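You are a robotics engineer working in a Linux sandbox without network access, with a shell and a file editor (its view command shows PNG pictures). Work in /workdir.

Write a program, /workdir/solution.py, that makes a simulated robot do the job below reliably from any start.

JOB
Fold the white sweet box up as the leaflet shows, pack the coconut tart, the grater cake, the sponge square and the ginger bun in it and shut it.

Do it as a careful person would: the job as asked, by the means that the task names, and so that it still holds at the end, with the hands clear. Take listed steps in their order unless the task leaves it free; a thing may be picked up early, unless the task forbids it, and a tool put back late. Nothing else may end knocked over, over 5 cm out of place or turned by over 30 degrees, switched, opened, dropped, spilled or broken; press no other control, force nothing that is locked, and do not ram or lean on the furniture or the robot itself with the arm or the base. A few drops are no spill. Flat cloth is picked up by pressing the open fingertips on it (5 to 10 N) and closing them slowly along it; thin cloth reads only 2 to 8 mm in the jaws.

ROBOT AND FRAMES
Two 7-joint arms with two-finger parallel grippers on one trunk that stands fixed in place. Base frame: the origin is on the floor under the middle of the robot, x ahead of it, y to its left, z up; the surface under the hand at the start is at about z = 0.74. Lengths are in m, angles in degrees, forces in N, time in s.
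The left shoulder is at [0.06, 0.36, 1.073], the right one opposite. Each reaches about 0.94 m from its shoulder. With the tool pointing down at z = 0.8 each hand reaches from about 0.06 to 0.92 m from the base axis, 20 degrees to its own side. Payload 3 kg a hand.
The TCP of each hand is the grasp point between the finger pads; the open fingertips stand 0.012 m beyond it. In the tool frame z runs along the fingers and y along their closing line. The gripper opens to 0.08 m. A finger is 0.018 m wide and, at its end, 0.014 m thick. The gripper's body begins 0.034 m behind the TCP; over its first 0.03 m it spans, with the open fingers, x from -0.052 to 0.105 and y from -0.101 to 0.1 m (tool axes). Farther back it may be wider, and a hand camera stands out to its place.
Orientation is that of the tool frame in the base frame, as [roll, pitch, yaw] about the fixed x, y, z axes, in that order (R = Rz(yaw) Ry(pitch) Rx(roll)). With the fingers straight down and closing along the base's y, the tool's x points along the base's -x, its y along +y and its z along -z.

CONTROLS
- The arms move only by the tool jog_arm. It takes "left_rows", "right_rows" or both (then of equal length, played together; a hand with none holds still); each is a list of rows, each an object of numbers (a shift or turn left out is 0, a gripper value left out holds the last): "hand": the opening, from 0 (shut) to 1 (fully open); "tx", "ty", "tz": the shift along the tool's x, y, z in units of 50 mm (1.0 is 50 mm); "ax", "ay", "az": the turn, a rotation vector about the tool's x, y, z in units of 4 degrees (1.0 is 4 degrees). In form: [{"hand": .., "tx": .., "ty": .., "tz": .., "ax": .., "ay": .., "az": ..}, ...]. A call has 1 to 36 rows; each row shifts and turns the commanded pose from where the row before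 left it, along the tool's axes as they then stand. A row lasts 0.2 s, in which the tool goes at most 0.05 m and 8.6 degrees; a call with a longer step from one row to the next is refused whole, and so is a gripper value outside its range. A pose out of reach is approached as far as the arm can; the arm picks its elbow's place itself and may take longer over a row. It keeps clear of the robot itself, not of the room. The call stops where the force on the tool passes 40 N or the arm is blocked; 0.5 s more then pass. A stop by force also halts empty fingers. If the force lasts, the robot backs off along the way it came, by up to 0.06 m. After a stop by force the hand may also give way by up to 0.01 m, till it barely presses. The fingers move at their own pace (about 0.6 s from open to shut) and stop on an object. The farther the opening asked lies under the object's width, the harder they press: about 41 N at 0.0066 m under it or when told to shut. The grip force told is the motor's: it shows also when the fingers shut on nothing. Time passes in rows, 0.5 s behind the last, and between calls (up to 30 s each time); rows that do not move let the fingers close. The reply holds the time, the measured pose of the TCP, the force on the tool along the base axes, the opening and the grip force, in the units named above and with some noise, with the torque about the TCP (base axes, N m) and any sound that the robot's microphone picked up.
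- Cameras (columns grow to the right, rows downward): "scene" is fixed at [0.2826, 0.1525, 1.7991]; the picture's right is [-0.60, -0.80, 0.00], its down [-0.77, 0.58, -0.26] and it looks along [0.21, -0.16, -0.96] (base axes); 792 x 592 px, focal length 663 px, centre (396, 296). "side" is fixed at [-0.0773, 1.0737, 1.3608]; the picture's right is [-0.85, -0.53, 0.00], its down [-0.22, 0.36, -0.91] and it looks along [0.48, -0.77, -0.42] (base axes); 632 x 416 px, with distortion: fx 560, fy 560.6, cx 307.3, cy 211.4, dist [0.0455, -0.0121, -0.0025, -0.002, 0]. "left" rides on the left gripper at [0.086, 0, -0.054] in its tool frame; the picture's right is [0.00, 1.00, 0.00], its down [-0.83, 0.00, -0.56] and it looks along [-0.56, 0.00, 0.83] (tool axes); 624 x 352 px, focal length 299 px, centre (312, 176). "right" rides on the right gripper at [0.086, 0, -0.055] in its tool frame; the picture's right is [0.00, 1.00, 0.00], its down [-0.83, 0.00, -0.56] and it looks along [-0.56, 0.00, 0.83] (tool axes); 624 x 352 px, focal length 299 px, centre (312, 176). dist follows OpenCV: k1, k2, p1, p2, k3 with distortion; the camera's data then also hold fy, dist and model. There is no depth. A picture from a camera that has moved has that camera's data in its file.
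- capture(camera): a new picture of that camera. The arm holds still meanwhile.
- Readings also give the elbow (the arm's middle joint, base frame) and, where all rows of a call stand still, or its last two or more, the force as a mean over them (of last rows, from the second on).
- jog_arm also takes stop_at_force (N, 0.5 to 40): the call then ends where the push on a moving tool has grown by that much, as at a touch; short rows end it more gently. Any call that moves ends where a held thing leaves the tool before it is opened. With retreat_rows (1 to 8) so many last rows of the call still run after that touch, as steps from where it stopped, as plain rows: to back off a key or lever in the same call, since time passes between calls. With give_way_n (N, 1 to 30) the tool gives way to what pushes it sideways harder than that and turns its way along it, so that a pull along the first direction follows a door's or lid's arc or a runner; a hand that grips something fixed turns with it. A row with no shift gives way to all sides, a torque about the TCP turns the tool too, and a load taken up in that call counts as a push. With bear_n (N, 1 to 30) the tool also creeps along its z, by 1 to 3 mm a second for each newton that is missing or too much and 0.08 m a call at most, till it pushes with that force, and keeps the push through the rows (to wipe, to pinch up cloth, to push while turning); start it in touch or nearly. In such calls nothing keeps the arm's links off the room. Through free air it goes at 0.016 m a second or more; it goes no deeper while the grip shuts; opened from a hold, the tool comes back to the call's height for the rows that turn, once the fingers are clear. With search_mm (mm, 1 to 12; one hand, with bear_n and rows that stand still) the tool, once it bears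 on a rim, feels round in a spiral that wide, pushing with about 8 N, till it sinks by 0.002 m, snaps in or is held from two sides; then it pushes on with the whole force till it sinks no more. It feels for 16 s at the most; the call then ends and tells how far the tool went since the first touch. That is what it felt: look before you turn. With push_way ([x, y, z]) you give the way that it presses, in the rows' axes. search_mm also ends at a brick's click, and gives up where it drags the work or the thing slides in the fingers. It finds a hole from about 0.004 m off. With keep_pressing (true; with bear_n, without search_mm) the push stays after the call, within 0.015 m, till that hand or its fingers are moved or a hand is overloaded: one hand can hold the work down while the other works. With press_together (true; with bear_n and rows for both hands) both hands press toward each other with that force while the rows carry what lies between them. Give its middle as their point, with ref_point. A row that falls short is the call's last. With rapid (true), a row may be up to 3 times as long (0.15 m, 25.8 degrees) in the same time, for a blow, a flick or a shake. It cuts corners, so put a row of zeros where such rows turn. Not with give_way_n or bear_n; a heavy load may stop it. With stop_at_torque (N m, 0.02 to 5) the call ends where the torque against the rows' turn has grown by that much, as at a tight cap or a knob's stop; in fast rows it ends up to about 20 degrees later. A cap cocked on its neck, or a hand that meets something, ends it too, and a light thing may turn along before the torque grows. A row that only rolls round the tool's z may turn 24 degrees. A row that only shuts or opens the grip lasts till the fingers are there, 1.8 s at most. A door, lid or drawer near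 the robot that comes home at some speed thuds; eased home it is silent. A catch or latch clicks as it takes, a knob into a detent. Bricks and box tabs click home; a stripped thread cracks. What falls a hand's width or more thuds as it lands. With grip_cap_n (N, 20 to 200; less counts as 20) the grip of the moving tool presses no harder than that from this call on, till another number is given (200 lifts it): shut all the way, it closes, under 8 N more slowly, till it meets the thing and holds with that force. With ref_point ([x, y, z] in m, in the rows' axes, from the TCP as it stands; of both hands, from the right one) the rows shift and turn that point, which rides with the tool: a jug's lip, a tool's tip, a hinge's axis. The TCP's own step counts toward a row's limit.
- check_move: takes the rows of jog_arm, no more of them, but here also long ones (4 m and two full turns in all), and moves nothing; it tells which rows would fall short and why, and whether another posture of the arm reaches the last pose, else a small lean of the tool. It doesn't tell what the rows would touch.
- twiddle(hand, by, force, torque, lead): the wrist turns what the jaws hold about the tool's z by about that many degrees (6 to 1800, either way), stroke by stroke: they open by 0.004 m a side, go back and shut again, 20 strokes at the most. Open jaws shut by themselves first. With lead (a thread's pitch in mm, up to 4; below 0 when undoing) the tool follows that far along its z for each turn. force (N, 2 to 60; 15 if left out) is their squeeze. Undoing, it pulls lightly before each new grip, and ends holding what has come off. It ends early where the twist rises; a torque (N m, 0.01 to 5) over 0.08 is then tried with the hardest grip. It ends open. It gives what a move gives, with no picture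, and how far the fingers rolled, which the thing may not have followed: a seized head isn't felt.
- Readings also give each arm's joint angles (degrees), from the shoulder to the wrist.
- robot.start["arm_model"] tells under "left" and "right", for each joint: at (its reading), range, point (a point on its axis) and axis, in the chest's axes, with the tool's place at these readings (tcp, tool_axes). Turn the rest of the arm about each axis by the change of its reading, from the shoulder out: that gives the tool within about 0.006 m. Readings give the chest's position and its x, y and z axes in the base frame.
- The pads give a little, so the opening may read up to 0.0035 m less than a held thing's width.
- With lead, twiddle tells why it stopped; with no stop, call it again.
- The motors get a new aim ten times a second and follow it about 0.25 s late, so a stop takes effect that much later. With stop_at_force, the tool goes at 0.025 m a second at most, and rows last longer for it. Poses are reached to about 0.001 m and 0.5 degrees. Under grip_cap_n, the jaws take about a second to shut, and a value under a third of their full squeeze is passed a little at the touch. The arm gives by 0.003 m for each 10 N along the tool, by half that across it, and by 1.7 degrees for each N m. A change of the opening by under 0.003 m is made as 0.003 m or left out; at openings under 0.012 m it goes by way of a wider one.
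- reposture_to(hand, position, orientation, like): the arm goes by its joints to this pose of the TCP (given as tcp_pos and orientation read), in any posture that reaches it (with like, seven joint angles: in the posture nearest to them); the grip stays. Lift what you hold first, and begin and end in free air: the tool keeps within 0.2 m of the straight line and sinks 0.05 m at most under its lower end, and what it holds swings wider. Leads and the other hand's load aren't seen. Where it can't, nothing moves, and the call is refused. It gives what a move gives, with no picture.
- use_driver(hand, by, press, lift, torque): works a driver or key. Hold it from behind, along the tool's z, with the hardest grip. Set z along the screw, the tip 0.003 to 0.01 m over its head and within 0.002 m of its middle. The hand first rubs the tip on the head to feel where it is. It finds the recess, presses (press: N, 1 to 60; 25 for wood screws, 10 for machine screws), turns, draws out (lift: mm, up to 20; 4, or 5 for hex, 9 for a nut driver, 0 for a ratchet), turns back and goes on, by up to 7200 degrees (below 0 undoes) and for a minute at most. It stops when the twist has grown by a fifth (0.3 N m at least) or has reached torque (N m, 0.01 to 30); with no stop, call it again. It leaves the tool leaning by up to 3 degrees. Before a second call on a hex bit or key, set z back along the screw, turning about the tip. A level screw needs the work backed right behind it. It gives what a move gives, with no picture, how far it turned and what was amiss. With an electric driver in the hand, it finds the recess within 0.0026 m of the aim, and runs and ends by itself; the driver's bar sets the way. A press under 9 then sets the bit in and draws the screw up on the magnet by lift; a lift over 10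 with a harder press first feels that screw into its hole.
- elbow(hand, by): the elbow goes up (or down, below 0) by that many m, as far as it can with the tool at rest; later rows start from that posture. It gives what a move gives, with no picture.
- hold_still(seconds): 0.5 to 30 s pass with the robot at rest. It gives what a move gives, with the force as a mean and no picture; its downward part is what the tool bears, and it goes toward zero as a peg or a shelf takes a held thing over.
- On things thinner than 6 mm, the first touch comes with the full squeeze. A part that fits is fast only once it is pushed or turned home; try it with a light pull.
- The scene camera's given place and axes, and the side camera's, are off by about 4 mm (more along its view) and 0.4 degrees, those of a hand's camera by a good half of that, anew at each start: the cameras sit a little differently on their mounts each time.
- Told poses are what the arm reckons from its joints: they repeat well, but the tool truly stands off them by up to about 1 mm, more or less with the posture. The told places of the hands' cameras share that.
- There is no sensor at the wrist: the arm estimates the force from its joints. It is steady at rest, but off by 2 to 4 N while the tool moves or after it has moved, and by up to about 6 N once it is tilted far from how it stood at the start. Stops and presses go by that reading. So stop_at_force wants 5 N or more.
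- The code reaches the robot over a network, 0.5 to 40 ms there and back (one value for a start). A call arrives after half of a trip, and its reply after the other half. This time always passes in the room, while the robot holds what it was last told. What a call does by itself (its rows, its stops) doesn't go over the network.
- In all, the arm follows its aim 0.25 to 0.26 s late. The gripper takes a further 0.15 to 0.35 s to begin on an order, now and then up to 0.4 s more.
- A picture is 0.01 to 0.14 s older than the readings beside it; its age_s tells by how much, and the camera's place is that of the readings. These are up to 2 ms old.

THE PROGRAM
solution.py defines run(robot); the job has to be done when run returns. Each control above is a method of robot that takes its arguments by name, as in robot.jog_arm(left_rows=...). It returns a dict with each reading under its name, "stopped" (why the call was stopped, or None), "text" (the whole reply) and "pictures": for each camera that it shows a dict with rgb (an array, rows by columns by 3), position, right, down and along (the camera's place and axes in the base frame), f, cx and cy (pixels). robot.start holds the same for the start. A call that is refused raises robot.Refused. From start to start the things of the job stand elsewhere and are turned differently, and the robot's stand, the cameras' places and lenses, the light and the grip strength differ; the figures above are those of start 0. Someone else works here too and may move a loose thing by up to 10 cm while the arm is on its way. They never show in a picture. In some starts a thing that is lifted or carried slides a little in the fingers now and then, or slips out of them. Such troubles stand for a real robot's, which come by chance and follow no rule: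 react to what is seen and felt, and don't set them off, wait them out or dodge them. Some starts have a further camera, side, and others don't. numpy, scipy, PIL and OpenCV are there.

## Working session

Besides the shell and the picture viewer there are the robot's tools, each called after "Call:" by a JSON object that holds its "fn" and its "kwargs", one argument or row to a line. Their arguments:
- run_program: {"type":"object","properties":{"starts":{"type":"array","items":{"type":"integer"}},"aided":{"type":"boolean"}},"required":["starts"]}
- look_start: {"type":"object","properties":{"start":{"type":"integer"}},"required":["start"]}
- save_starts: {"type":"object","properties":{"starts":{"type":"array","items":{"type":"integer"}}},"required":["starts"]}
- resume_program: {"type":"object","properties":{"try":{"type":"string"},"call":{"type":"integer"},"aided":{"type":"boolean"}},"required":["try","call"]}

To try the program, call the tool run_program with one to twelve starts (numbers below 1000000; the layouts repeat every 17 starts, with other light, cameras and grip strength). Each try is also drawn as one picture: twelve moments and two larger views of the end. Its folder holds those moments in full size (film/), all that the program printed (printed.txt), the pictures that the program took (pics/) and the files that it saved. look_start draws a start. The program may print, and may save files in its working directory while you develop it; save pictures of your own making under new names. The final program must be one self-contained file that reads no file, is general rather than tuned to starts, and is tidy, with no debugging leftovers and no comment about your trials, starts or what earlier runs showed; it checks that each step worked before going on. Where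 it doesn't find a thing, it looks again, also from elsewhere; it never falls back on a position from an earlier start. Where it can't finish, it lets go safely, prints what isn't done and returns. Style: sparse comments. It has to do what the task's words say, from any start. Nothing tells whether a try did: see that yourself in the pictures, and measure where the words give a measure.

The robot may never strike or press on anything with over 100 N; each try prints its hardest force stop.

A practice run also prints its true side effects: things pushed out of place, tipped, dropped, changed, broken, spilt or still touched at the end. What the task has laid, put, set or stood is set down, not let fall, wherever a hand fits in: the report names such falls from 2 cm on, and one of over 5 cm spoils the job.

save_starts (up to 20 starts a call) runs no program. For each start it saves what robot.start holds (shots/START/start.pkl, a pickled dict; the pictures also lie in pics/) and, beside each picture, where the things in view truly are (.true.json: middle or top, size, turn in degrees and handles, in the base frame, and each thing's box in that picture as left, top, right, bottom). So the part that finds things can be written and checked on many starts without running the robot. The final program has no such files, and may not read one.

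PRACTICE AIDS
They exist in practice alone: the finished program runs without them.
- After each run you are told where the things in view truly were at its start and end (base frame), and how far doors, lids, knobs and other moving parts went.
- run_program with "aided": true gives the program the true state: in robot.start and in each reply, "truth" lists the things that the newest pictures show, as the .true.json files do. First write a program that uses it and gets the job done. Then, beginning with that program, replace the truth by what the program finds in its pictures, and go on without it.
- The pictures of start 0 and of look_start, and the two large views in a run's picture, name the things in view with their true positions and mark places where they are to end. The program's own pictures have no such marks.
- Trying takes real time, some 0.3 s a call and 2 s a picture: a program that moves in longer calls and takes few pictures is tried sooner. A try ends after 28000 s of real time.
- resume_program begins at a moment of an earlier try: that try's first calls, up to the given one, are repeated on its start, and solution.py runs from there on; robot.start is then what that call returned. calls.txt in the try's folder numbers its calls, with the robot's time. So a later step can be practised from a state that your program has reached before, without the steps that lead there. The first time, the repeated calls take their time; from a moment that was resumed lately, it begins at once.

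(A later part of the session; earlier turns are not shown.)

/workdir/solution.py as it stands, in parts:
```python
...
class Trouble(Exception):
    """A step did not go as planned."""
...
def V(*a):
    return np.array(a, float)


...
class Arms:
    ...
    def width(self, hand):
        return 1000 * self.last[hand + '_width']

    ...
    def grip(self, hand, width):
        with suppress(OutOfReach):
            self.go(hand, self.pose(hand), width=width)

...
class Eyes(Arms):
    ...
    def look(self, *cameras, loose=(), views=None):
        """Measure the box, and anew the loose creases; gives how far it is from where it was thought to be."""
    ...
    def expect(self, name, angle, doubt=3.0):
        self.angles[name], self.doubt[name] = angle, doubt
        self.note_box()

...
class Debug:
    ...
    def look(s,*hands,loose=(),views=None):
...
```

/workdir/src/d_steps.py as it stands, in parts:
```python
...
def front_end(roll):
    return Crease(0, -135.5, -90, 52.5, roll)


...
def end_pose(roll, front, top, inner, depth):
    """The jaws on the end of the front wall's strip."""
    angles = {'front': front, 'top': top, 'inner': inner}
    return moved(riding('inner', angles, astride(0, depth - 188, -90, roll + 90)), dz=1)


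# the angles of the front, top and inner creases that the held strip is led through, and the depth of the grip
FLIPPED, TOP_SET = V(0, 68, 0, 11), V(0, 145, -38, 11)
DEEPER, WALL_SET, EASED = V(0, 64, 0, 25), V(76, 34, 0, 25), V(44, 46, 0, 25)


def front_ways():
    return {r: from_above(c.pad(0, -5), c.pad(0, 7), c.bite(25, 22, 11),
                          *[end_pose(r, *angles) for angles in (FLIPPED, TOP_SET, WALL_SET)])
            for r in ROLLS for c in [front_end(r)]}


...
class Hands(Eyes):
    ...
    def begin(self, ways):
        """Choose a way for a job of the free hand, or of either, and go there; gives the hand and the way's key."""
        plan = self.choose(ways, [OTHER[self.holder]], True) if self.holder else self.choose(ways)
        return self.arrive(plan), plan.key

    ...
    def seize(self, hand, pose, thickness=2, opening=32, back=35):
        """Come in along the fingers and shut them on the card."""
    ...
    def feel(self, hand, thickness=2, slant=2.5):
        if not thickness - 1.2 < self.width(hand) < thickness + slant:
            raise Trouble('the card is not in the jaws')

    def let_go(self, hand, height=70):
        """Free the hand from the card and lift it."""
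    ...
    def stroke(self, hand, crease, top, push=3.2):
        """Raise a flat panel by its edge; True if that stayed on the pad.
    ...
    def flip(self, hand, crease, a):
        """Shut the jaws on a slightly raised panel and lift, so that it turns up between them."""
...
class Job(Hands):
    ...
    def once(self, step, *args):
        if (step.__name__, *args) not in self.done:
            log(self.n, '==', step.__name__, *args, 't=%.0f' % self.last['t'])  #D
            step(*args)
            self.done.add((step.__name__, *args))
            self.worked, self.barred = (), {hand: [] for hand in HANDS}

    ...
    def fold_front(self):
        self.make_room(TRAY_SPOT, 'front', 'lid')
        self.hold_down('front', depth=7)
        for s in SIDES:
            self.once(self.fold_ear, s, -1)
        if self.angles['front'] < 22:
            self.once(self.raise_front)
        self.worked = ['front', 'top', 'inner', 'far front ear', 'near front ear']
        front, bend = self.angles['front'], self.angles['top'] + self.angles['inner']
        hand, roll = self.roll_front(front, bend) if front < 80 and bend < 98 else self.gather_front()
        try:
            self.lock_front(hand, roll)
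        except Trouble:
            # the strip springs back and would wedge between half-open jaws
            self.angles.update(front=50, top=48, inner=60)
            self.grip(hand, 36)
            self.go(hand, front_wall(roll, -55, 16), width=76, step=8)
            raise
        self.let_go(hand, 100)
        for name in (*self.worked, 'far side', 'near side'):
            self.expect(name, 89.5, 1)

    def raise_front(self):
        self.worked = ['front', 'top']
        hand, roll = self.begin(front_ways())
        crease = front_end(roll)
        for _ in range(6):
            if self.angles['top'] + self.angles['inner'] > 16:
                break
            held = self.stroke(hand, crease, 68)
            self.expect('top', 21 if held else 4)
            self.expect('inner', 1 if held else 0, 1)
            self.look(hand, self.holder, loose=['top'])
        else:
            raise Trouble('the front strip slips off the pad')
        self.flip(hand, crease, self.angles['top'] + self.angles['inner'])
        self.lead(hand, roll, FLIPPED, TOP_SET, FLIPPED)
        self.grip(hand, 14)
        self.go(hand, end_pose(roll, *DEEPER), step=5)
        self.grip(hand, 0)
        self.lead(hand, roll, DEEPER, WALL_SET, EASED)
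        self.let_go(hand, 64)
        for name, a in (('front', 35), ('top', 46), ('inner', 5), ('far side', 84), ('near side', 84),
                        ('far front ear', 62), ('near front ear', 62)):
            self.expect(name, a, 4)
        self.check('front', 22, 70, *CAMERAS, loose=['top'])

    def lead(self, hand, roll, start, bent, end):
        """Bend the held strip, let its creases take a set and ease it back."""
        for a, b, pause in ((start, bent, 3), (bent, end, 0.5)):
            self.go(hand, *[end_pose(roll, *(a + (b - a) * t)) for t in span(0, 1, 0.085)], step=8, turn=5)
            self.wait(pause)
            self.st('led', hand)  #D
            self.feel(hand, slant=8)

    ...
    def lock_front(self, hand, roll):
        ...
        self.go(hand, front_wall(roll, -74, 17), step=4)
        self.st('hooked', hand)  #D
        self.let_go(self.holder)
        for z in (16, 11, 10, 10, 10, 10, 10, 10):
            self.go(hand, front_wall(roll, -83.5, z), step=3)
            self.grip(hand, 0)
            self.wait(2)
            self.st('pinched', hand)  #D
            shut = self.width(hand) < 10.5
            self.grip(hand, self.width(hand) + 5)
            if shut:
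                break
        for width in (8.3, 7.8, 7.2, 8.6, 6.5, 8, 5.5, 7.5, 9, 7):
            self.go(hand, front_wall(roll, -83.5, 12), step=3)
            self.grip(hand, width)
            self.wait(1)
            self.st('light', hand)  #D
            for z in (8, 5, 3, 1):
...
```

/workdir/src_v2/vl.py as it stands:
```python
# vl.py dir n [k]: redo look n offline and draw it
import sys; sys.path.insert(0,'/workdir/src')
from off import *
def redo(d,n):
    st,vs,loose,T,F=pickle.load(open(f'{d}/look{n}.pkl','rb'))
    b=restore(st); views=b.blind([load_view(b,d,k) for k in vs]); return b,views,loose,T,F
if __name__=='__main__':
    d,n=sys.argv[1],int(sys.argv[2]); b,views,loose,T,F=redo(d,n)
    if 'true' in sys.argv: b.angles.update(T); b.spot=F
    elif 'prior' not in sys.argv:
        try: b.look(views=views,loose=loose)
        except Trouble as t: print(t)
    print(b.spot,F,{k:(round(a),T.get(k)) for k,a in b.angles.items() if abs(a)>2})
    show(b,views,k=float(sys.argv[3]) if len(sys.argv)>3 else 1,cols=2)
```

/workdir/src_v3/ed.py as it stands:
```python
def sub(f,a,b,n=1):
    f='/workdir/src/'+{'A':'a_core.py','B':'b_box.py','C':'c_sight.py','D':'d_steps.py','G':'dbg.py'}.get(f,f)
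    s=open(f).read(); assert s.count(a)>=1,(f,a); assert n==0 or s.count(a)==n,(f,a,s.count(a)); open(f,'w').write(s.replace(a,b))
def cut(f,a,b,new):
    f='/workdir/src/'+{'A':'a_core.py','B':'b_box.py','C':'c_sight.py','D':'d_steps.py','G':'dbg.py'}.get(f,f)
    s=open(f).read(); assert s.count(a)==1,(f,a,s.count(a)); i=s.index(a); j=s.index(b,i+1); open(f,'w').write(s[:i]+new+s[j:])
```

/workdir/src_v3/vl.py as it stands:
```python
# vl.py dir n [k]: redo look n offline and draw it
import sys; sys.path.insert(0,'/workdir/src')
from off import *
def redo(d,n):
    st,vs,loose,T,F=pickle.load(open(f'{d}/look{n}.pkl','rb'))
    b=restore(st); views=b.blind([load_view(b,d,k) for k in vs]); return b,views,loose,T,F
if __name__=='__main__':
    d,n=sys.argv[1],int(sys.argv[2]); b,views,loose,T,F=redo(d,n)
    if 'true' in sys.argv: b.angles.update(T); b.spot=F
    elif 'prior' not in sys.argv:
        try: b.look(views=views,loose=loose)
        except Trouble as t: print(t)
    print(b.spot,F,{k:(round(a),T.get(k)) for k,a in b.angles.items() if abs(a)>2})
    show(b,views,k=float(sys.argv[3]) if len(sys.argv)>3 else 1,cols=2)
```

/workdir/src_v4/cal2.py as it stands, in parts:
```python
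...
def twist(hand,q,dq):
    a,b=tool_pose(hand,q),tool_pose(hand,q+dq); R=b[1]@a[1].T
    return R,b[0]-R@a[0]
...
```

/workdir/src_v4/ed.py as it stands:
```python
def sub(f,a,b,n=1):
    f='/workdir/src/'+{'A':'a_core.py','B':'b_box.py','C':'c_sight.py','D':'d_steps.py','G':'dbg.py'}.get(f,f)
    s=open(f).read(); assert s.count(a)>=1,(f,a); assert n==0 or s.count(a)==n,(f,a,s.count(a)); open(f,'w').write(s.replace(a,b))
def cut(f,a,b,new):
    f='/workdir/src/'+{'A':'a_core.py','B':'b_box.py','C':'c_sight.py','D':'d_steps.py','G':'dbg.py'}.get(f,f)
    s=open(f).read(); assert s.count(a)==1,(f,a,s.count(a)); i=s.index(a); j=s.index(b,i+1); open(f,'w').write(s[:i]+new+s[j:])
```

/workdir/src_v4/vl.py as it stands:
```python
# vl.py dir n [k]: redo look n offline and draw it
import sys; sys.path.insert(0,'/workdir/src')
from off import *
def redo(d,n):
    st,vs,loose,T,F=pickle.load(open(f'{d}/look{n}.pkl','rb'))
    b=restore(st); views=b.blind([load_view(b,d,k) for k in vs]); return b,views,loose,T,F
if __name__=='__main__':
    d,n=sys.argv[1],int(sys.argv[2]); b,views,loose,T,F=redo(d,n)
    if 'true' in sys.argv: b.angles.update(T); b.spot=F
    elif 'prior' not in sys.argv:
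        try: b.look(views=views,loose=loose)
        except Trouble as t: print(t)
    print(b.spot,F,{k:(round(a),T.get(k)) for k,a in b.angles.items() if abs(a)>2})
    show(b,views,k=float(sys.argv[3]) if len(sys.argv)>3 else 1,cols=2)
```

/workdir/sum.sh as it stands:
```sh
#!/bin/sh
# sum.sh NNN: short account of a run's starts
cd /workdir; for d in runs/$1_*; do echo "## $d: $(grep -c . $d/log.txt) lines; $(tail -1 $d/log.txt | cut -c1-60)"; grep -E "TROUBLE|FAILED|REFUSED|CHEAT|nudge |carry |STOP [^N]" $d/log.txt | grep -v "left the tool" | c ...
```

```bash
cd /workdir; PYTHONPATH=src python - <<'E'
from ed import *
cut('D','''    def raise_front(self):''','''        self.let_go(hand, 64)''','''    def bend_strip(self, hand, roll):
        """Lift the strip by its end and bend it far back while the wall still lies on the table."""
        crease = front_end(roll)
        for _ in range(6):
            if self.angles['top'] + self.angles['inner'] > 16:
                break
            held = self.stroke(hand, crease, 68)
            self.expect('top', 21 if held else 4)
            self.expect('inner', 1 if held else 0, 1)
            self.look(hand, self.holder, loose=['top'])
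        else:
            raise Trouble('the front strip slips off the pad')
        self.flip(hand, crease, self.angles['top'] + self.angles['inner'])
        self.lead(hand, roll, FLIPPED, TOP_SET, FLIPPED)
        self.grip(hand, 32)
        self.angles.update(front=0, top=54, inner=6)

    def raise_front(self):
        """Stand the wall up by its strip; only a deep grip bears the twist."""
        self.worked = ['front', 'top']
        hand, roll = self.begin(front_ways())
        if self.angles['top'] + self.angles['inner'] < 45:
            self.bend_strip(hand, roll)
        start = V(self.angles['front'], self.angles['top'] + self.angles['inner'], 0, 25)
        self.seize(hand, end_pose(roll, *start), slant=5)
        self.lead(hand, roll, start, WALL_SET, EASED)
''')
sub('D','''FLIPPED, TOP_SET = V(0, 68, 0, 11), V(0, 145, -38, 11)
DEEPER, WALL_SET, EASED = V(0, 64, 0, 25), V(76, 34, 0, 25), V(44, 46, 0, 25)
''','''FLIPPED, TOP_SET, WALL_SET, EASED = V(0, 68, 0, 11), V(0, 145, -38, 11), V(76, 34, 0, 25), V(44, 46, 0, 25)
''')
sub('D','self.seize(hand, end_pose(roll, *start), slant=5)','self.seize(hand, end_pose(roll, *start))')
sub('D','''            self.once(self.raise_front)''','''            self.raise_front()''')
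sub('D','''            shut = self.width(hand) < 10.5
''','''            self.feel(hand, 8, 25)
            shut = self.width(hand) < 10.5
''')
E
sed -n '/def fold_front/,/def ease/p' src/d_steps.py; ./mk.sh t_all; echo TRIES=4 >> solution.py; python -c "import solution"
```

```text
    def fold_front(self):
        self.make_room(TRAY_SPOT, 'front', 'lid')
        self.hold_down('front', depth=7)
        for s in SIDES:
            self.once(self.fold_ear, s, -1)
        if self.angles['front'] < 22:
            self.raise_front()
        self.worked = ['front', 'top', 'inner', 'far front ear', 'near front ear']
        front, bend = self.angles['front'], self.angles['top'] + self.angles['inner']
        hand, roll = self.roll_front(front, bend) if front < 80 and bend < 98 else self.gather_front()
        try:
            self.lock_front(hand, roll)
        except Trouble:
            # the strip springs back and would wedge between half-open jaws
            self.angles.update(front=50, top=48, inner=60)
            self.grip(hand, 36)
            self.go(hand, front_wall(roll, -55, 16), width=76, step=8)
            raise
        self.let_go(hand, 100)
        for name in (*self.worked, 'far side', 'near side'):
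            self.expect(name, 89.5, 1)

    def bend_strip(self, hand, roll):
        """Lift the strip by its end and bend it far back while the wall still lies on the table."""
        crease = front_end(roll)
        for _ in range(6):
            if self.angles['top'] + self.angles['inner'] > 16:
                break
            held = self.stroke(hand, crease, 68)
            self.expect('top', 21 if held else 4)
            self.expect('inner', 1 if held else 0, 1)
            self.look(hand, self.holder, loose=['top'])
        else:
            raise Trouble('the front strip slips off the pad')
        self.flip(hand, crease, self.angles['top'] + self.angles['inner'])
        self.lead(hand, roll, FLIPPED, TOP_SET, FLIPPED)
        self.grip(hand, 32)
        self.angles.update(front=0, top=54, inner=6)

    def raise_front(self):
        """Stand the wall up by its strip; only a deep grip bears the twist."""
        self.worked = ['front', 'top']
        hand, roll = self.begin(front_ways())
        if self.angles['top'] + self.angles['inner'] < 45:
            self.bend_strip(hand, roll)
        start = V(self.angles['front'], self.angles['top'] + self.angles['inner'], 0, 25)
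        self.seize(hand, end_pose(roll, *start))
        self.lead(hand, roll, start, WALL_SET, EASED)
        self.let_go(hand, 64)
        for name, a in (('front', 35), ('top', 46), ('inner', 5), ('far side', 84), ('near side', 84),
                        ('far front ear', 62), ('near front ear', 62)):
            self.expect(name, a, 4)
        self.check('front', 22, 70, *CAMERAS, loose=['top'])

    def lead(self, hand, roll, start, bent, end):
        """Bend the held strip, let its creases take a set and ease it back."""
        for a, b, pause in ((start, bent, 3), (bent, end, 0.5)):
            self.go(hand, *[end_pose(roll, *(a + (b - a) * t)) for t in span(0, 1, 0.085)], step=8, turn=5)
            self.wait(pause)
            self.st('led', hand)  #D
            self.feel(hand, slant=8)

    def ease(self, hand, pose, width=None):
```

Call:
{"fn": "run_program", "kwargs": {
  "starts": [103,106,105,75,60,72,73,74],
  "aided": true
}}

```text
start 103: the program ran to its end; ended at 1109 s after 742 calls; force stops 0; side effects: none; picture: runs/162_start103/film.png
truly, at the start (base frame, m): white sweet box middle [0.382, 0.224, 0.741], turned -16.0 degrees; coconut tart middle [0.568, -0.017, 0.762], turned -162.0 degrees; white sweet box inside top [0.383, 0.226, 0.743], turned -16.0 degrees; grater cake middle [0.593, -0.095, 0.762], turned -158.0 degrees; sponge square middle [0.619, -0.173, 0.762], turned -167.0 degrees; ginger bun middle [0.644, -0.251, 0.762], turned -162.0 degrees; white sweet box right side middle [0.485, 0.195, 0.741], turned to 0.0 degrees (shut 90.0, open 0.0); white sweet box right back ear middle [0.514, 0.302, 0.741], turned to 0.0 degrees (shut 90.0, open 0.0); white sweet box right front ear middle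 [0.454, 0.087, 0.741], turned to -0.0 degrees (shut 90.0, open 0.0); white sweet box back wall middle [0.412, 0.331, 0.741], turned to -0.0 degrees (shut 90.0, open 0.0); white sweet box front wall middle [0.352, 0.117, 0.741], turned to -0.0 degrees (shut 90.0, open 0.0); white sweet box wall top middle [0.345, 0.09, 0.741], turned to -0.0 degrees (shut 90.0, open 0.0); cooling board middle [0.606, -0.134, 0.746], turned -162.0 degrees; white sweet box inner wall middle [0.337, 0.064, 0.741], turned to 0.0 degrees (shut 90.0, open 0.0); white sweet box right lid wing middle [0.534, 0.41, 0.741], turned to 0.0 degrees (shut 90.0, open 0.0); white sweet box left side middle [0.28, 0.253, 0.741], turned to 0.0 degrees (shut 90.0, open 0.0)
truly, at the end (base frame, m): white sweet box middle [0.496, 0.148, 0.741], turned 20.0 degrees; coconut tart middle [0.517, 0.193, 0.753], turned -98.0 degrees; white sweet box inside top [0.496, 0.15, 0.743], turned 20.0 degrees; grater cake middle [0.449, 0.172, 0.753], turned -26.0 degrees; sponge square middle [0.539, 0.128, 0.753], turned -25.0 degrees; ginger bun middle [0.475, 0.105, 0.753], turned -98.0 degrees
truly, parts that move: white sweet box right side turns from 90 (shut) to 0 (open) degrees: 0 at the start, 0 to 149.5 on the way, 88.9 at the end; white sweet box right back ear turns from 90 (shut) to 0 (open) degrees: 0 at the start, -32.4 to 154.5 on the way, 89.1 at the end; white sweet box right front ear turns from 90 (shut) to 0 (open) degrees: -0 at the start, -31.9 to 110.4 on the way, 89.6 at the end; white sweet box back wall turns from 90 (shut) to 0 (open) degrees: -0 at the start, -1.1 to 90.5 on the way, 90.5 at the end; white sweet box front wall turns from 90 (shut) to 0 (open) degrees: -0 at the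 start, -0.2 to 90.4 on the way, 89.4 at the end; white sweet box wall top turns from 90 (shut) to 0 (open) degrees: -0 at the start, -0.1 to 101.4 on the way, 83.3 at the end; white sweet box inner wall turns from 90 (shut) to 0 (open) degrees: 0 at the start, -4.4 to 109.5 on the way, 95.8 at the end; white sweet box right lid wing turns from 90 (shut) to 0 (open) degrees: 0 at the start, 0 to 121.1 on the way, 87.8 at the end
Done.

start 106: the program ran to its end; ended at 1071 s after 772 calls; force stops 0; side effects: none; picture: runs/162_start106/film.png
truly, at the start (base frame, m): white sweet box middle [0.65, 0.253, 0.741], turned 14.0 degrees; coconut tart middle [0.616, -0.118, 0.762], turned 177.0 degrees; white sweet box inside top [0.65, 0.254, 0.743], turned 14.0 degrees; grater cake middle [0.612, -0.2, 0.762], turned -179.0 degrees; sponge square middle [0.607, -0.282, 0.762], turned 172.0 degrees; ginger bun middle [0.602, -0.364, 0.762], turned 177.0 degrees; white sweet box left front ear middle [0.574, 0.118, 0.741], turned to -0.0 degrees (shut 90.0, open 0.0); white sweet box left side middle [0.547, 0.228, 0.741], turned to 0.0 degrees (shut 90.0, open 0.0); white sweet box front wall middle [0.677, 0.145, 0.741], turned to -0.0 degrees (shut 90.0, open 0.0); white sweet box wall top middle [0.683, 0.117, 0.741], turned to -0.0 degrees (shut 90.0, open 0.0); white sweet box inner wall middle [0.69, 0.091, 0.741], turned to 0.0 degrees (shut 90.0, open 0.0); white sweet box left back ear middle [0.521, 0.335, 0.741], turned to 0.0 degrees (shut 90.0, open 0.0); cooling board middle [0.609, -0.241, 0.746], turned 177.0 degrees; white sweet box back wall middle [0.624, 0.361, 0.741], turned to -0.0 degrees (shut 90.0, open 0.0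); white sweet box right front ear middle [0.78, 0.168, 0.741], turned to -0.0 degrees (shut 90.0, open 0.0); white sweet box right side middle [0.754, 0.278, 0.741], turned to 0.0 degrees (shut 90.0, open 0.0)
truly, at the end (base frame, m): white sweet box middle [0.563, 0.117, 0.741], turned 20.0 degrees; coconut tart middle [0.583, 0.164, 0.753], turned -119.0 degrees; white sweet box inside top [0.562, 0.118, 0.743], turned 20.0 degrees; grater cake middle [0.518, 0.14, 0.753], turned -25.0 degrees; sponge square middle [0.608, 0.097, 0.753], turned -24.0 degrees; ginger bun middle [0.542, 0.074, 0.753], turned -118.0 degrees
truly, parts that move: white sweet box left front ear turns from 90 (shut) to 0 (open) degrees: -0 at the start, -33.4 to 116.7 on the way, 89.6 at the end; white sweet box left side turns from 90 (shut) to 0 (open) degrees: 0 at the start, 0 to 149.8 on the way, 89.3 at the end; white sweet box front wall turns from 90 (shut) to 0 (open) degrees: -0 at the start, -0.1 to 90.5 on the way, 89.4 at the end; white sweet box wall top turns from 90 (shut) to 0 (open) degrees: -0 at the start, -0.1 to 101.3 on the way, 84.3 at the end; white sweet box inner wall turns from 90 (shut) to 0 (open) degrees: 0 at the start, -3.9 to 108.6 on the way, 94.8 at the end; white sweet box left back ear turns from 90 (shut) to 0 (open) degrees: 0 at the start, -33.9 to 154.3 on the way, 90 at the end; white sweet box back wall turns from 90 (shut) to 0 (open) degrees: -0 at the start, -1.2 to 90.5 on the way, 90.5 at the end; white sweet box right front ear turns from 90 (shut) to 0 (open) degrees: -0 at the start, -27.9 to 117.1 on the way, 89.6 at the end
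While folding the near side: the near side rests at 50 degrees
While packing the grater cake: the grater cake is not between the jaws
Done.

start 105: the program ran to its end; ended at 966 s after 705 calls; force stops 0; side effects: none; picture: runs/162_start105/film.png
truly, at the start (base frame, m): white sweet box middle [0.501, 0.208, 0.741], turned -7.0 degrees; coconut tart middle [0.635, -0.133, 0.762], turned 162.0 degrees; white sweet box inside top [0.501, 0.21, 0.743], turned -7.0 degrees; grater cake middle [0.609, -0.211, 0.762], turned 166.0 degrees; sponge square middle [0.583, -0.288, 0.762], turned 157.0 degrees; ginger bun middle [0.557, -0.366, 0.762], turned 162.0 degrees; cooling board middle [0.596, -0.25, 0.746], turned 162.0 degrees; white sweet box right side middle [0.606, 0.194, 0.741], turned to 0.0 degrees (shut 90.0, open 0.0); white sweet box right back ear middle [0.62, 0.304, 0.741], turned to 0.0 degrees (shut 90.0, open 0.0); white sweet box back wall middle [0.515, 0.318, 0.741], turned to -0.0 degrees (shut 90.0, open 0.0); white sweet box right front ear middle [0.592, 0.083, 0.741], turned to -0.0 degrees (shut 90.0, open 0.0); white sweet box right lid wing middle [0.624, 0.414, 0.741], turned to 0.0 degrees (shut 90.0, open 0.0); leaflet middle [0.872, 0.053, 0.873], turned -83.0 degrees; white sweet box front wall middle [0.487, 0.097, 0.741], turned to -0.0 degrees (shut 90.0, open 0.0); white sweet box lid middle [0.528, 0.423, 0.741], turned to 0.0 degrees (shut 90.0, open 0.0); white sweet box wall top middle [0.483, 0.07, 0.741], turned to -0.0 degrees (shut 90.0, open 0.0)
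truly, at the end (base frame, m): white sweet box middle [0.561, 0.115, 0.741], turned 21.0 degrees; coconut tart middle [0.58, 0.163, 0.753], turned -133.0 degrees; white sweet box inside top [0.56, 0.117, 0.743], turned 21.0 degrees; grater cake middle [0.515, 0.138, 0.753], turned -25.0 degrees; sponge square middle [0.607, 0.096, 0.753], turned -115.0 degrees; ginger bun middle [0.54, 0.072, 0.753], turned -133.0 degrees
truly, parts that move: white sweet box right side turns from 90 (shut) to 0 (open) degrees: 0 at the start, 0 to 149.7 on the way, 89.3 at the end; white sweet box right back ear turns from 90 (shut) to 0 (open) degrees: 0 at the start, -32.8 to 154.3 on the way, 89.2 at the end; white sweet box back wall turns from 90 (shut) to 0 (open) degrees: -0 at the start, -0.9 to 90.5 on the way, 90.5 at the end; white sweet box right front ear turns from 90 (shut) to 0 (open) degrees: -0 at the start, -32.3 to 115.3 on the way, 89.6 at the end; white sweet box right lid wing turns from 90 (shut) to 0 (open) degrees: 0 at the start, 0 to 121.2 on the way, 87.8 at the end; white sweet box front wall turns from 90 (shut) to 0 (open) degrees: -0 at the start, -0.1 to 90.7 on the way, 89.5 at the end; white sweet box lid turns from 90 (shut) to 0 (open) degrees: 0 at the start, -3.3 to 91.1 on the way, 91.1 at the end; white sweet box wall top turns from 90 (shut) to 0 (open) degrees: -0 at the start, -0.1 to 100.4 on the way, 81.8 at the end
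Done.

start 75: the program ran to its end; ended at 956 s after 716 calls; force stops 0; side effects: none; picture: runs/162_start75/film.png
truly, at the start (base frame, m): white sweet box middle [0.593, 0.156, 0.741], turned 24.0 degrees; coconut tart middle [0.559, -0.189, 0.762], turned -154.0 degrees; white sweet box inside top [0.592, 0.157, 0.743], turned 24.0 degrees; grater cake middle [0.594, -0.263, 0.762], turned -150.0 degrees; sponge square middle [0.63, -0.337, 0.762], turned -159.0 degrees; ginger bun middle [0.665, -0.411, 0.762], turned -154.0 degrees; leaflet middle [0.87, 0.169, 0.873], turned -83.0 degrees; white sweet box right side middle [0.69, 0.198, 0.741], turned to 0.0 degrees (shut 90.0, open 0.0); white sweet box right front ear middle [0.735, 0.095, 0.741], turned to -0.0 degrees (shut 90.0, open 0.0); white sweet box front wall middle [0.637, 0.054, 0.741], turned to -0.0 degrees (shut 90.0, open 0.0); white sweet box right back ear middle [0.646, 0.3, 0.741], turned to 0.0 degrees (shut 90.0, open 0.0); white sweet box wall top middle [0.648, 0.028, 0.741], turned to -0.0 degrees (shut 90.0, open 0.0); white sweet box back wall middle [0.548, 0.258, 0.741], turned to -0.0 degrees (shut 90.0, open 0.0); white sweet box inner wall middle [0.659, 0.003, 0.741], turned to 0.0 degrees (shut 90.0, open 0.0); cooling board middle [0.612, -0.3, 0.746], turned -154.0 degrees; white sweet box left side middle [0.496, 0.113, 0.741], turned to 0.0 degrees (shut 90.0, open 0.0)
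truly, at the end (base frame, m): white sweet box middle [0.564, 0.115, 0.741], turned 20.0 degrees; coconut tart middle [0.585, 0.162, 0.753], turned -134.0 degrees; white sweet box inside top [0.564, 0.117, 0.743], turned 20.0 degrees; grater cake middle [0.521, 0.137, 0.753], turned -25.0 degrees; sponge square middle [0.609, 0.096, 0.753], turned -115.0 degrees; ginger bun middle [0.544, 0.071, 0.753], turned -89.0 degrees
truly, parts that move: white sweet box right side turns from 90 (shut) to 0 (open) degrees: 0 at the start, -0.1 to 147.3 on the way, 89.3 at the end; white sweet box right front ear turns from 90 (shut) to 0 (open) degrees: -0 at the start, -25.4 to 112.7 on the way, 89.6 at the end; white sweet box front wall turns from 90 (shut) to 0 (open) degrees: -0 at the start, -0.1 to 90.3 on the way, 89.5 at the end; white sweet box right back ear turns from 90 (shut) to 0 (open) degrees: 0 at the start, -25.8 to 155.1 on the way, 89.4 at the end; white sweet box wall top turns from 90 (shut) to 0 (open) degrees: -0 at the start, -0.1 to 98.1 on the way, 82.2 at the end; white sweet box back wall turns from 90 (shut) to 0 (open) degrees: -0 at the start, -1.2 to 90.5 on the way, 90.5 at the end; white sweet box inner wall turns from 90 (shut) to 0 (open) degrees: 0 at the start, -3.8 to 109.3 on the way, 96.9 at the end; white sweet box left side turns from 90 (shut) to 0 (open) degrees: 0 at the start, -0.1 to 149.4 on the way, 89.3 at the end
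Done.

start 60: the program ran to its end; ended at 927 s after 682 calls; force stops 0; side effects: none; picture: runs/162_start60/film.png
truly, at the start (base frame, m): white sweet box middle [0.636, 0.156, 0.741], turned 10.0 degrees; coconut tart middle [0.817, -0.267, 0.762], turned 109.0 degrees; white sweet box inside top [0.636, 0.158, 0.743], turned 10.0 degrees; grater cake middle [0.74, -0.294, 0.762], turned 113.0 degrees; sponge square middle [0.662, -0.321, 0.762], turned 104.0 degrees; ginger bun middle [0.585, -0.348, 0.762], turned 109.0 degrees; white sweet box left side middle [0.532, 0.138, 0.741], turned to 0.0 degrees (shut 90.0, open 0.0); white sweet box front wall middle [0.656, 0.047, 0.741], turned to -0.0 degrees (shut 90.0, open 0.0); white sweet box left front ear middle [0.551, 0.027, 0.741], turned to -0.0 degrees (shut 90.0, open 0.0); white sweet box wall top middle [0.66, 0.019, 0.741], turned to -0.0 degrees (shut 90.0, open 0.0); white sweet box back wall middle [0.617, 0.266, 0.741], turned to -0.0 degrees (shut 90.0, open 0.0); white sweet box right side middle [0.741, 0.175, 0.741], turned to 0.0 degrees (shut 90.0, open 0.0); white sweet box left back ear middle [0.512, 0.247, 0.741], turned to 0.0 degrees (shut 90.0, open 0.0); white sweet box inner wall middle [0.665, -0.008, 0.741], turned to 0.0 degrees (shut 90.0, open 0.0); white sweet box right front ear middle [0.76, 0.064, 0.741], turned to -0.0 degrees (shut 90.0, open 0.0); white sweet box right back ear middle [0.721, 0.284, 0.741], turned to 0.0 degrees (shut 90.0, open 0.0)
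truly, at the end (base frame, m): white sweet box middle [0.562, 0.114, 0.741], turned 21.0 degrees; coconut tart middle [0.581, 0.162, 0.753], turned 174.0 degrees; white sweet box inside top [0.561, 0.116, 0.743], turned 21.0 degrees; grater cake middle [0.517, 0.136, 0.753], turned -114.0 degrees; sponge square middle [0.607, 0.094, 0.753], turned -114.0 degrees; ginger bun middle [0.542, 0.07, 0.753], turned 175.0 degrees
truly, parts that move: white sweet box left side turns from 90 (shut) to 0 (open) degrees: 0 at the start, -0.1 to 150 on the way, 89.3 at the end; white sweet box front wall turns from 90 (shut) to 0 (open) degrees: -0 at the start, -0.2 to 90.5 on the way, 89.5 at the end; white sweet box left front ear turns from 90 (shut) to 0 (open) degrees: -0 at the start, -34.1 to 115.5 on the way, 89.6 at the end; white sweet box wall top turns from 90 (shut) to 0 (open) degrees: -0 at the start, -0.1 to 97.9 on the way, 81 at the end; white sweet box back wall turns from 90 (shut) to 0 (open) degrees: -0 at the start, -0.9 to 90.5 on the way, 90.5 at the end; white sweet box right side turns from 90 (shut) to 0 (open) degrees: 0 at the start, 0 to 148.3 on the way, 89.3 at the end; white sweet box left back ear turns from 90 (shut) to 0 (open) degrees: 0 at the start, -34.6 to 154.8 on the way, 89.9 at the end; white sweet box inner wall turns from 90 (shut) to 0 (open) degrees: 0 at the start, 0 to 109.5 on the way, 98.1 at the end
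Done.

start 72: the program ran to its end; ended at 1216 s after 823 calls; force stops 0; side effects: none; picture: runs/162_start72/film.png
truly, at the start (base frame, m): white sweet box middle [0.65, 0.253, 0.741], turned 14.0 degrees; coconut tart middle [0.616, -0.118, 0.762], turned 177.0 degrees; white sweet box inside top [0.65, 0.254, 0.743], turned 14.0 degrees; grater cake middle [0.612, -0.2, 0.762], turned -179.0 degrees; sponge square middle [0.607, -0.282, 0.762], turned 172.0 degrees; ginger bun middle [0.602, -0.364, 0.762], turned 177.0 degrees; white sweet box left side middle [0.547, 0.227, 0.741], turned to 0.0 degrees (shut 90.0, open 0.0); white sweet box front wall middle [0.677, 0.144, 0.741], turned to -0.0 degrees (shut 90.0, open 0.0); white sweet box wall top middle [0.683, 0.117, 0.741], turned to -0.0 degrees (shut 90.0, open 0.0); white sweet box left front ear middle [0.574, 0.118, 0.741], turned to -0.0 degrees (shut 90.0, open 0.0); white sweet box right side middle [0.754, 0.278, 0.741], turned to 0.0 degrees (shut 90.0, open 0.0); white sweet box back wall middle [0.624, 0.361, 0.741], turned to -0.0 degrees (shut 90.0, open 0.0); white sweet box inner wall middle [0.69, 0.091, 0.741], turned to 0.0 degrees (shut 90.0, open 0.0); white sweet box left back ear middle [0.521, 0.335, 0.741], turned to 0.0 degrees (shut 90.0, open 0.0); white sweet box right front ear middle [0.78, 0.168, 0.741], turned to -0.0 degrees (shut 90.0, open 0.0); cooling board middle [0.609, -0.241, 0.746], turned 177.0 degrees
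truly, at the end (base frame, m): white sweet box middle [0.56, 0.114, 0.741], turned 20.0 degrees; coconut tart middle [0.58, 0.161, 0.753], turned -118.0 degrees; white sweet box inside top [0.56, 0.116, 0.743], turned 20.0 degrees; grater cake middle [0.515, 0.136, 0.753], turned -25.0 degrees; sponge square middle [0.604, 0.094, 0.753], turned -25.0 degrees; ginger bun middle [0.54, 0.071, 0.753], turned -118.0 degrees
truly, parts that move: white sweet box left side turns from 90 (shut) to 0 (open) degrees: 0 at the start, -0.1 to 149.6 on the way, 88.9 at the end; white sweet box front wall turns from 90 (shut) to 0 (open) degrees: -0 at the start, -0.1 to 90.2 on the way, 89.4 at the end; white sweet box wall top turns from 90 (shut) to 0 (open) degrees: -0 at the start, -0.1 to 99.1 on the way, 84 at the end; white sweet box left front ear turns from 90 (shut) to 0 (open) degrees: -0 at the start, -32.3 to 114.6 on the way, 89.6 at the end; white sweet box right side turns from 90 (shut) to 0 (open) degrees: 0 at the start, 0 to 149 on the way, 88.9 at the end; white sweet box back wall turns from 90 (shut) to 0 (open) degrees: -0 at the start, -1.4 to 90.5 on the way, 90.5 at the end; white sweet box inner wall turns from 90 (shut) to 0 (open) degrees: 0 at the start, -3.2 to 102 on the way, 95.1 at the end; white sweet box left back ear turns from 90 (shut) to 0 (open) degrees: 0 at the start, -32.8 to 154.3 on the way, 90 at the end
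While folding the near side: the near side rests at 48 degrees
While tucking the wings in: the lid rests at 96 degrees
While tucking the wings in: the lid rests at 101 degrees
While tucking the wings in: the lid rests at 97 degrees
While tucking the wings in: the lid rests at 97 degrees
Not done: tucking the wings in; shutting the lid

start 73: the program ran to its end; ended at 992 s after 690 calls; force stops 0; side effects: none; picture: runs/162_start73/film.png
truly, at the start (base frame, m): white sweet box middle [0.615, 0.233, 0.741], turned -31.0 degrees; coconut tart middle [0.789, -0.262, 0.762], turned 23.0 degrees; white sweet box inside top [0.616, 0.235, 0.743], turned -31.0 degrees; grater cake middle [0.757, -0.187, 0.762], turned 27.0 degrees; sponge square middle [0.725, -0.111, 0.762], turned 18.0 degrees; ginger bun middle [0.693, -0.036, 0.762], turned 23.0 degrees; white sweet box left side middle [0.524, 0.288, 0.741], turned to 0.0 degrees (shut 90.0, open 0.0); white sweet box left back ear middle [0.581, 0.383, 0.741], turned to 0.0 degrees (shut 90.0, open 0.0); white sweet box back wall middle [0.672, 0.329, 0.741], turned to -0.0 degrees (shut 90.0, open 0.0); white sweet box left front ear middle [0.466, 0.191, 0.741], turned to -0.0 degrees (shut 90.0, open 0.0); white sweet box front wall middle [0.558, 0.138, 0.741], turned to -0.0 degrees (shut 90.0, open 0.0); white sweet box right side middle [0.706, 0.179, 0.741], turned to 0.0 degrees (shut 90.0, open 0.0); white sweet box left lid wing middle [0.646, 0.472, 0.741], turned to 0.0 degrees (shut 90.0, open 0.0); white sweet box right back ear middle [0.763, 0.274, 0.741], turned to 0.0 degrees (shut 90.0, open 0.0); white sweet box lid middle [0.727, 0.42, 0.741], turned to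 0.0 degrees (shut 90.0, open 0.0); white sweet box wall top middle [0.544, 0.114, 0.741], turned to -0.0 degrees (shut 90.0, open 0.0)
truly, at the end (base frame, m): white sweet box middle [0.561, 0.115, 0.741], turned 20.0 degrees; coconut tart middle [0.582, 0.162, 0.753], turned 87.0 degrees; white sweet box inside top [0.561, 0.117, 0.743], turned 20.0 degrees; grater cake middle [0.517, 0.139, 0.753], turned 155.0 degrees; sponge square middle [0.604, 0.099, 0.753], turned 65.0 degrees; ginger bun middle [0.54, 0.072, 0.753], turned 87.0 degrees
truly, parts that move: white sweet box left side turns from 90 (shut) to 0 (open) degrees: 0 at the start, -0.1 to 150.8 on the way, 89.3 at the end; white sweet box left back ear turns from 90 (shut) to 0 (open) degrees: 0 at the start, -37.4 to 155.2 on the way, 90 at the end; white sweet box back wall turns from 90 (shut) to 0 (open) degrees: -0 at the start, -0.7 to 90.3 on the way, 90.3 at the end; white sweet box left front ear turns from 90 (shut) to 0 (open) degrees: -0 at the start, -36.9 to 116.4 on the way, 89.6 at the end; white sweet box front wall turns from 90 (shut) to 0 (open) degrees: -0 at the start, -0.2 to 90.4 on the way, 89.5 at the end; white sweet box right side turns from 90 (shut) to 0 (open) degrees: 0 at the start, 0 to 148.7 on the way, 89.3 at the end; white sweet box left lid wing turns from 90 (shut) to 0 (open) degrees: 0 at the start, 0 to 121.6 on the way, 87.8 at the end; white sweet box right back ear turns from 90 (shut) to 0 (open) degrees: 0 at the start, -29.3 to 154.6 on the way, 89.4 at the end
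Done.

start 74: the program ran to its end; ended at 1023 s after 691 calls; force stops 0; side effects: none; picture: runs/162_start74/film.png
truly, at the start (base frame, m): white sweet box middle [0.603, 0.341, 0.741], turned 6.0 degrees; coconut tart middle [0.766, 0.051, 0.762], turned 108.0 degrees; white sweet box inside top [0.603, 0.343, 0.743], turned 6.0 degrees; grater cake middle [0.688, 0.026, 0.762], turned 112.0 degrees; sponge square middle [0.61, 0.0, 0.762], turned 103.0 degrees; ginger bun middle [0.532, -0.026, 0.762], turned 108.0 degrees; white sweet box left back ear middle [0.487, 0.441, 0.741], turned to 0.0 degrees (shut 90.0, open 0.0); white sweet box left side middle [0.498, 0.33, 0.741], turned to 0.0 degrees (shut 90.0, open 0.0); white sweet box back wall middle [0.592, 0.452, 0.741], turned to -0.0 degrees (shut 90.0, open 0.0); white sweet box left lid wing middle [0.485, 0.551, 0.741], turned to 0.0 degrees (shut 90.0, open 0.0); cooling board middle [0.649, 0.013, 0.746], turned 108.0 degrees; white sweet box left front ear middle [0.509, 0.219, 0.741], turned to -0.0 degrees (shut 90.0, open 0.0); white sweet box lid middle [0.581, 0.557, 0.741], turned to 0.0 degrees (shut 90.0, open 0.0); white sweet box front wall middle [0.615, 0.231, 0.741], turned to -0.0 degrees (shut 90.0, open 0.0); white sweet box wall top middle [0.618, 0.203, 0.741], turned to -0.0 degrees (shut 90.0, open 0.0); white sweet box right back ear middle [0.697, 0.462, 0.741], turned to 0.0 degrees (shut 90.0, open 0.0)
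truly, at the end (base frame, m): white sweet box middle [0.561, 0.152, 0.741], turned 20.0 degrees; coconut tart middle [0.582, 0.2, 0.753], turned 173.0 degrees; white sweet box inside top [0.561, 0.153, 0.743], turned 20.0 degrees; grater cake middle [0.516, 0.176, 0.753], turned -115.0 degrees; sponge square middle [0.605, 0.133, 0.753], turned -115.0 degrees; ginger bun middle [0.54, 0.109, 0.753], turned 172.0 degrees
truly, parts that move: white sweet box left back ear turns from 90 (shut) to 0 (open) degrees: 0 at the start, -34 to 154.9 on the way, 90 at the end; white sweet box left side turns from 90 (shut) to 0 (open) degrees: 0 at the start, -0.1 to 149.9 on the way, 89.3 at the end; white sweet box back wall turns from 90 (shut) to 0 (open) degrees: -0 at the start, -0.8 to 90.3 on the way, 90.3 at the end; white sweet box left lid wing turns from 90 (shut) to 0 (open) degrees: 0 at the start, 0 to 121.2 on the way, 87.8 at the end; white sweet box left front ear turns from 90 (shut) to 0 (open) degrees: -0 at the start, -33.5 to 112.6 on the way, 89.6 at the end; white sweet box lid turns from 90 (shut) to 0 (open) degrees: 0 at the start, -4.7 to 91.1 on the way, 91.1 at the end; white sweet box front wall turns from 90 (shut) to 0 (open) degrees: -0 at the start, -0.2 to 90.5 on the way, 89.4 at the end; white sweet box wall top turns from 90 (shut) to 0 (open) degrees: -0 at the start, -0.1 to 97.5 on the way, 83.4 at the end
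Done.
```

```bash
cd /workdir; cp -r src src_v5; ./sum.sh 162; awk '/== fold_lid_in/{f=1} f' runs/162_start72/log.txt | head -40 | sed -E 's/ (LS|RS|LB|RB|LF|RF|FW|WT|IW)\??=[-0-9.]+(\([-0-9]+\))?//g' | cut -c1-220; ls runs/162_start72/look*.pkl | tail -12 | tr '\n' ' '; cat src/vf.py
```

```text
## runs/162_start103: 274 lines; END t=1109 pics 156
99 carry [377.5 224.3 -14.7] [464. 235.  16.]
159 carry [461.6 235.   15.6] [496. 235.  16.]
254 carry [497.4 236.4  16.6] [464. 270.   4.]
400 carry [464.  271.8   3.7] [511. 265.  14.]
524 carry [515.3 264.3  14.6] [496. 155.  20.]
## runs/162_start105: 263 lines; END t=966 pics 144
141 carry [492.3 208.2  -6.8] [560. 200.   4.]
491 carry [562.1 199.3   3.4] [560. 120.  20.]
## runs/162_start106: 292 lines; END t=1071 pics 153
125 TROUBLE the near side rests at 50 degrees
235 carry [654.6 252.4  15. ] [560. 200.   4.]
498 carry [566.9 202.2   4.1] [560. 120.  20.]
584 TROUBLE the grater cake is not between the jaws
## runs/162_start60: 266 lines; END t=927 pics 149
38 nudge 0 30
462 carry [603.5 152.6   8.7] [560. 120.  20.]
## runs/162_start72: 320 lines; END t=1216 pics 179
131 TROUBLE the near side rests at 48 degrees
241 carry [646.2 250.5  14.3] [560. 235.   4.]
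501 carry [561.9 234.4   2.8] [560. 120.  20.]
702 TROUBLE the lid rests at 96 degrees
740 TROUBLE the lid rests at 101 degrees
778 TROUBLE the lid rests at 97 degrees
816 TROUBLE the lid rests at 97 degrees
## runs/162_start73: 257 lines; END t=992 pics 144
222 carry [606.6 238.2 -29.5] [560. 200.   4.]
475 carry [563.4 203.8   4.3] [560. 120.  20.]
## runs/162_start74: 268 lines; END t=1023 pics 147
205 carry [596.1 342.1   6.4] [560. 270. -20.]
346 carry [561.7 272.5 -19.8] [575. 230. -10.]
465 carry [577.3 227.1 -10.8] [560. 155.  20.]
## runs/162_start75: 269 lines; END t=956 pics 150
38 nudge 0 55
104 carry [539.1 133.4  23. ] [560. 200.   4.]
500 carry [564.2 201.1   2.8] [560. 120.  20.]
21:46:00
671 == fold_lid_in t=943
671 make_room shut 0.2s
673 plan l (20, 0) room 60
678 look slr d3 sh0.99 [560. 117.  20.] err[-0.8 -0.2 -0.1] BW=44(43)~1.0 LID=19(20)~1.2 1.2s
678 plan r 22 room 60
683 plan l 22 room 60
687 look slr d1 sh0.99 [560. 117.  20.] err[-1.3 -0.1 -0.2]  0.6s
690 squeezed l[ 94. 172. 167.] e[ 0.6 -0.1  0.2] w0.0/14 r[-93. 172. 167.] e[-0.3  0.3  0.3] w0.0/15 BW=42 FL=100 LW=92 LID=19 RW=90 box[ 1.2 -0.3  1. ] 0 t0
691 path l[ 93.  98. 181.] e[ 0.1 -0.4  0.2] w0.0/14 r[-94.  99. 181.] e[-0.8 -0.   0.2] w0.0/16 BW=62 FL=100 LW=90 LID=25 RW=91 box[ 0.9 -1.3  2. ] 0 t0
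692 path l[ 93.  43. 169.] e[ 0.2 -0.3  0.7] w0.0/14 r[-94.  44. 169.] e[-0.6 -0.2  0.6] w0.0/16 BW=76 FL=100 LW=90 LID=33 RW=92 box[ 0.6 -2.2  1. ] 0 t0
693 path l[ 93.   8. 145.] e[ 0.2 -0.5  0.2] w0.0/14 r[-94.   9. 146.] e[-1.1  0.3  0.5] w0.0/16 BW?=76 FL=100 LW=89 LID=43 RW=92 box[ 0.6 -2.2  1. ] 0 t0
694 path l[ 93. -15. 116.] e[0.3 0.6 0.4] w0.0/14 r[-93. -16. 117.] e[-0.4 -0.1  1.2] w0.0/16 BW?=76 FL=100 LW=91 LID=53 RW=92 box[-0.  -0.9  1. ] 1 t0
695 path l[ 93. -28.  82.] e[0.4 0.2 0.8] w0.0/14 r[-94. -29.  82.] e[-1.1 -0.5  0.5] w0.0/16 BW?=76 FL=100 LW=90 LID=67 RW=92 box[-0.  -0.9  1. ] 1 t0
696 path l[ 94. -31.  69.] e[0.8 0.3 0.9] w0.0/14 r[-94. -31.  69.] e[-0.8 -0.3  0.7] w0.0/16 BW?=76 FL=100 LW=90 LID=73 RW=90 box[-0.4 -1.9  1. ] 1 t0
697 set l[ 94. -31.  69.] e[0.9 0.3 1. ] w0.0/14 r[-94. -32.  69.] e[-0.7 -0.6  0.8] w0.0/15 BW?=76 FL=100 LW=90 LID=73 RW=90 box[ 0.6 -2.2  1. ] 1 t0
702 look slr d3 sh0.98 [559. 115.  21.] err[-1.5 -0.2 -0.1] BW=90~0.7 LID=96(72)~3.6 RW=90(87)~9.7 LW=91(87)~10.2 1.6s
702 TROUBLE the lid rests at 96 degrees
702 halt l[116. -31. 138.] e[-0.1  0.5  0.4] w0.0/14 r[-115.  -29.  138.] e[-0.2 -1.9  0.2] w0.0/16 BW?=76 FL=100 LW=87 LID=72 RW=87 box[ 1.5 -0.4  1. ] 0 t0
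707 repost right [ 22.3   1.1 -17.5 131.3  -8.3  34.7  -3.5] [  6.    1.   -1.2 131.2  -8.8  34.8  -3.1]
710 plan l (-40, 0) room 60
713 plan r (50, 0) room 60
715 repost right [-12.5   1.2  15.5 119.6  -0.5  56.6 -31.9] [  5.2   1.3  -2.1 119.5   0.   56.7 -32.3]
718 look slr d0 sh0.99 [559. 115.  21.] err[-1.5 -0.4 -0.2] BW=91~0.4 LID=72(72)~0.4 RW=86(87)~1.2 LW=93(87)~8.6 1.1s
718 == fold_lid_in t=1026
718 make_room shut 0.2s
719 repost right [ 18.6   1.7 -15.7 119.    0.4  57.1 -32.5] [  2.4   1.5   0.5 119.2   0.   57.  -32.4]
720 plan l (20, 0) room 60
724 look slr d0 sh0.99 [560. 114.  21.] err[-1.3 -0.8 -0.2] BW=90(90)~0.5 LID=73(72)~0.6 LW=93(87) 1.2s
724 plan r 22 room 60
726 repost right [  4.7  -1.6   1.6 127.   -1.5  41.8  -8.4] [ 18.6  -1.6 -12.2 127.   -2.1  41.8  -8. ]
727 plan l 22 room 60
731 look slr d0 sh0.98 [560. 114.  21.] err[-1.1 -0.5 -0. ] LW=93(87) 0.6s
734 squeezed l[ 94. -31.  73.] e[ 1.2  0.4 -0.3] w0.0/16 r[-94. -31.  73.] e[-0.7  0.9  0.1] w0.0/16 BW?=90 FL=100 LW=90 LID=73 RW=89 box[1.2 0.1 1. ] 0 t0
735 set l[ 94. -31.  73.] e[ 1.1  0.3 -0.2] w0.0/15 r[-94. -31.  73.] e[-0.7  0.8  0.1] w0.0/16 BW?=90 FL=100 LW=90 LID=73 RW=89 box[1.2 0.1 1. ] 0 t0
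740 look slr d0 sh0.94 [560. 114.  21.] err[-1.2 -0.6 -0.1] BW=90~0.7 LID=101(72)~5.1 RW=88(87)~7.2 LW=88(87)~7.2 1.5s
740 TROUBLE the lid rests at 101 degrees
740 halt l[116. -30. 137.] e[ 0.3  0.9 -0.7] w0.0/16 r[-115.  -31.  137.] e[-0.1  0.1 -0.7] w0.0/16 BW?=90 FL=100 LW=87 LID=72 RW=87 box[1.3 0.2 1. ] 0 t0
748 plan l (-40, 0) room 60
751 plan r (50, 0) room 60
753 repost right [-13.5   1.2  16.7 119.6  -0.9  56.7 -31.5] [  1.5   1.3   1.6 119.5  -0.4  56.8 -32. ]
runs/162_start72/look740.pkl runs/162_start72/look756.pkl runs/162_start72/look762.pkl runs/162_start72/look769.pkl runs/162_start72/look778.pkl runs/162_start72/look794.pkl runs/162_start72/look800.pkl runs/162_start72/look807.pkl runs/162_start72/look816.pkl runs/162_start72/look83.pkl runs/162_start72/look87.pkl runs/162_start72/look93.pkl # vf.py dir n [k]: draw hits and faults of a look
import sys; sys.path.insert(0,'/workdir/src')
from off import *
from vl import redo
d,n=sys.argv[1],int(sys.argv[2]); k=float(sys.argv[3]) if len(sys.argv)>3 else 1.5
b,views,loose,T,F=redo(d,n)
print(b.fit(views,loose))
ims=[]
for v in views:
    T=b.rim(np.r_[b.spot,list(b.angles.values())][None]); pts=np.einsum('nij,nkj->nki',T[0,RIM_PANEL],RIM)
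    i,p,nr,sc,noise=v.outline(pts,b.solids(b.angles)); m=v.edges(p,nr,np.clip(2*sc,2,22))/sc; hit=np.abs(m)<2.5*noise; bad=v.belied(p,nr,sc)&~hit
    print(v.camera,len(i),hit.sum(),bad.sum())
    pal=np.uint8([(0,0,200),(255,255,255),(100,170,200),(0,60,120),(200,100,255),(0,255,255),(60,60,90)])
    for im in (v.rgb[...,::-1].copy(),pal[v.kind]):
        im[~v.clear]//=2; im=cv2.resize(im,None,fx=k,fy=k,interpolation=cv2.INTER_NEAREST)
        cs=cv2.findContours(np.uint8(cv2.resize(np.uint8(v.over),im.shape[1::-1])),cv2.RETR_LIST,cv2.CHAIN_APPROX_NONE)[0]; cv2.drawContours(im,cs,-1,(255,100,0),1)
        for q,h,x in zip(p,hit,bad): cv2.circle(im,tuple(map(int,(q+.5)*k)),2,(0,255,0) if h else (255,0,255) if x else (255,255,0),-1)
        c=np.int32(np.median(p,0)*k); H,W=400,800; y=np.clip(c[1]-H//2,0,im.shape[0]-H); x=np.clip(c[0]-W//2,0,im.shape[1]-W)
        ims.append(im[y:y+H,x:x+W])
cv2.imwrite('/tmp/m.png',np.vstack([np.hstack(ims[i:i+2]) for i in range(0,len(ims),2)]))
```

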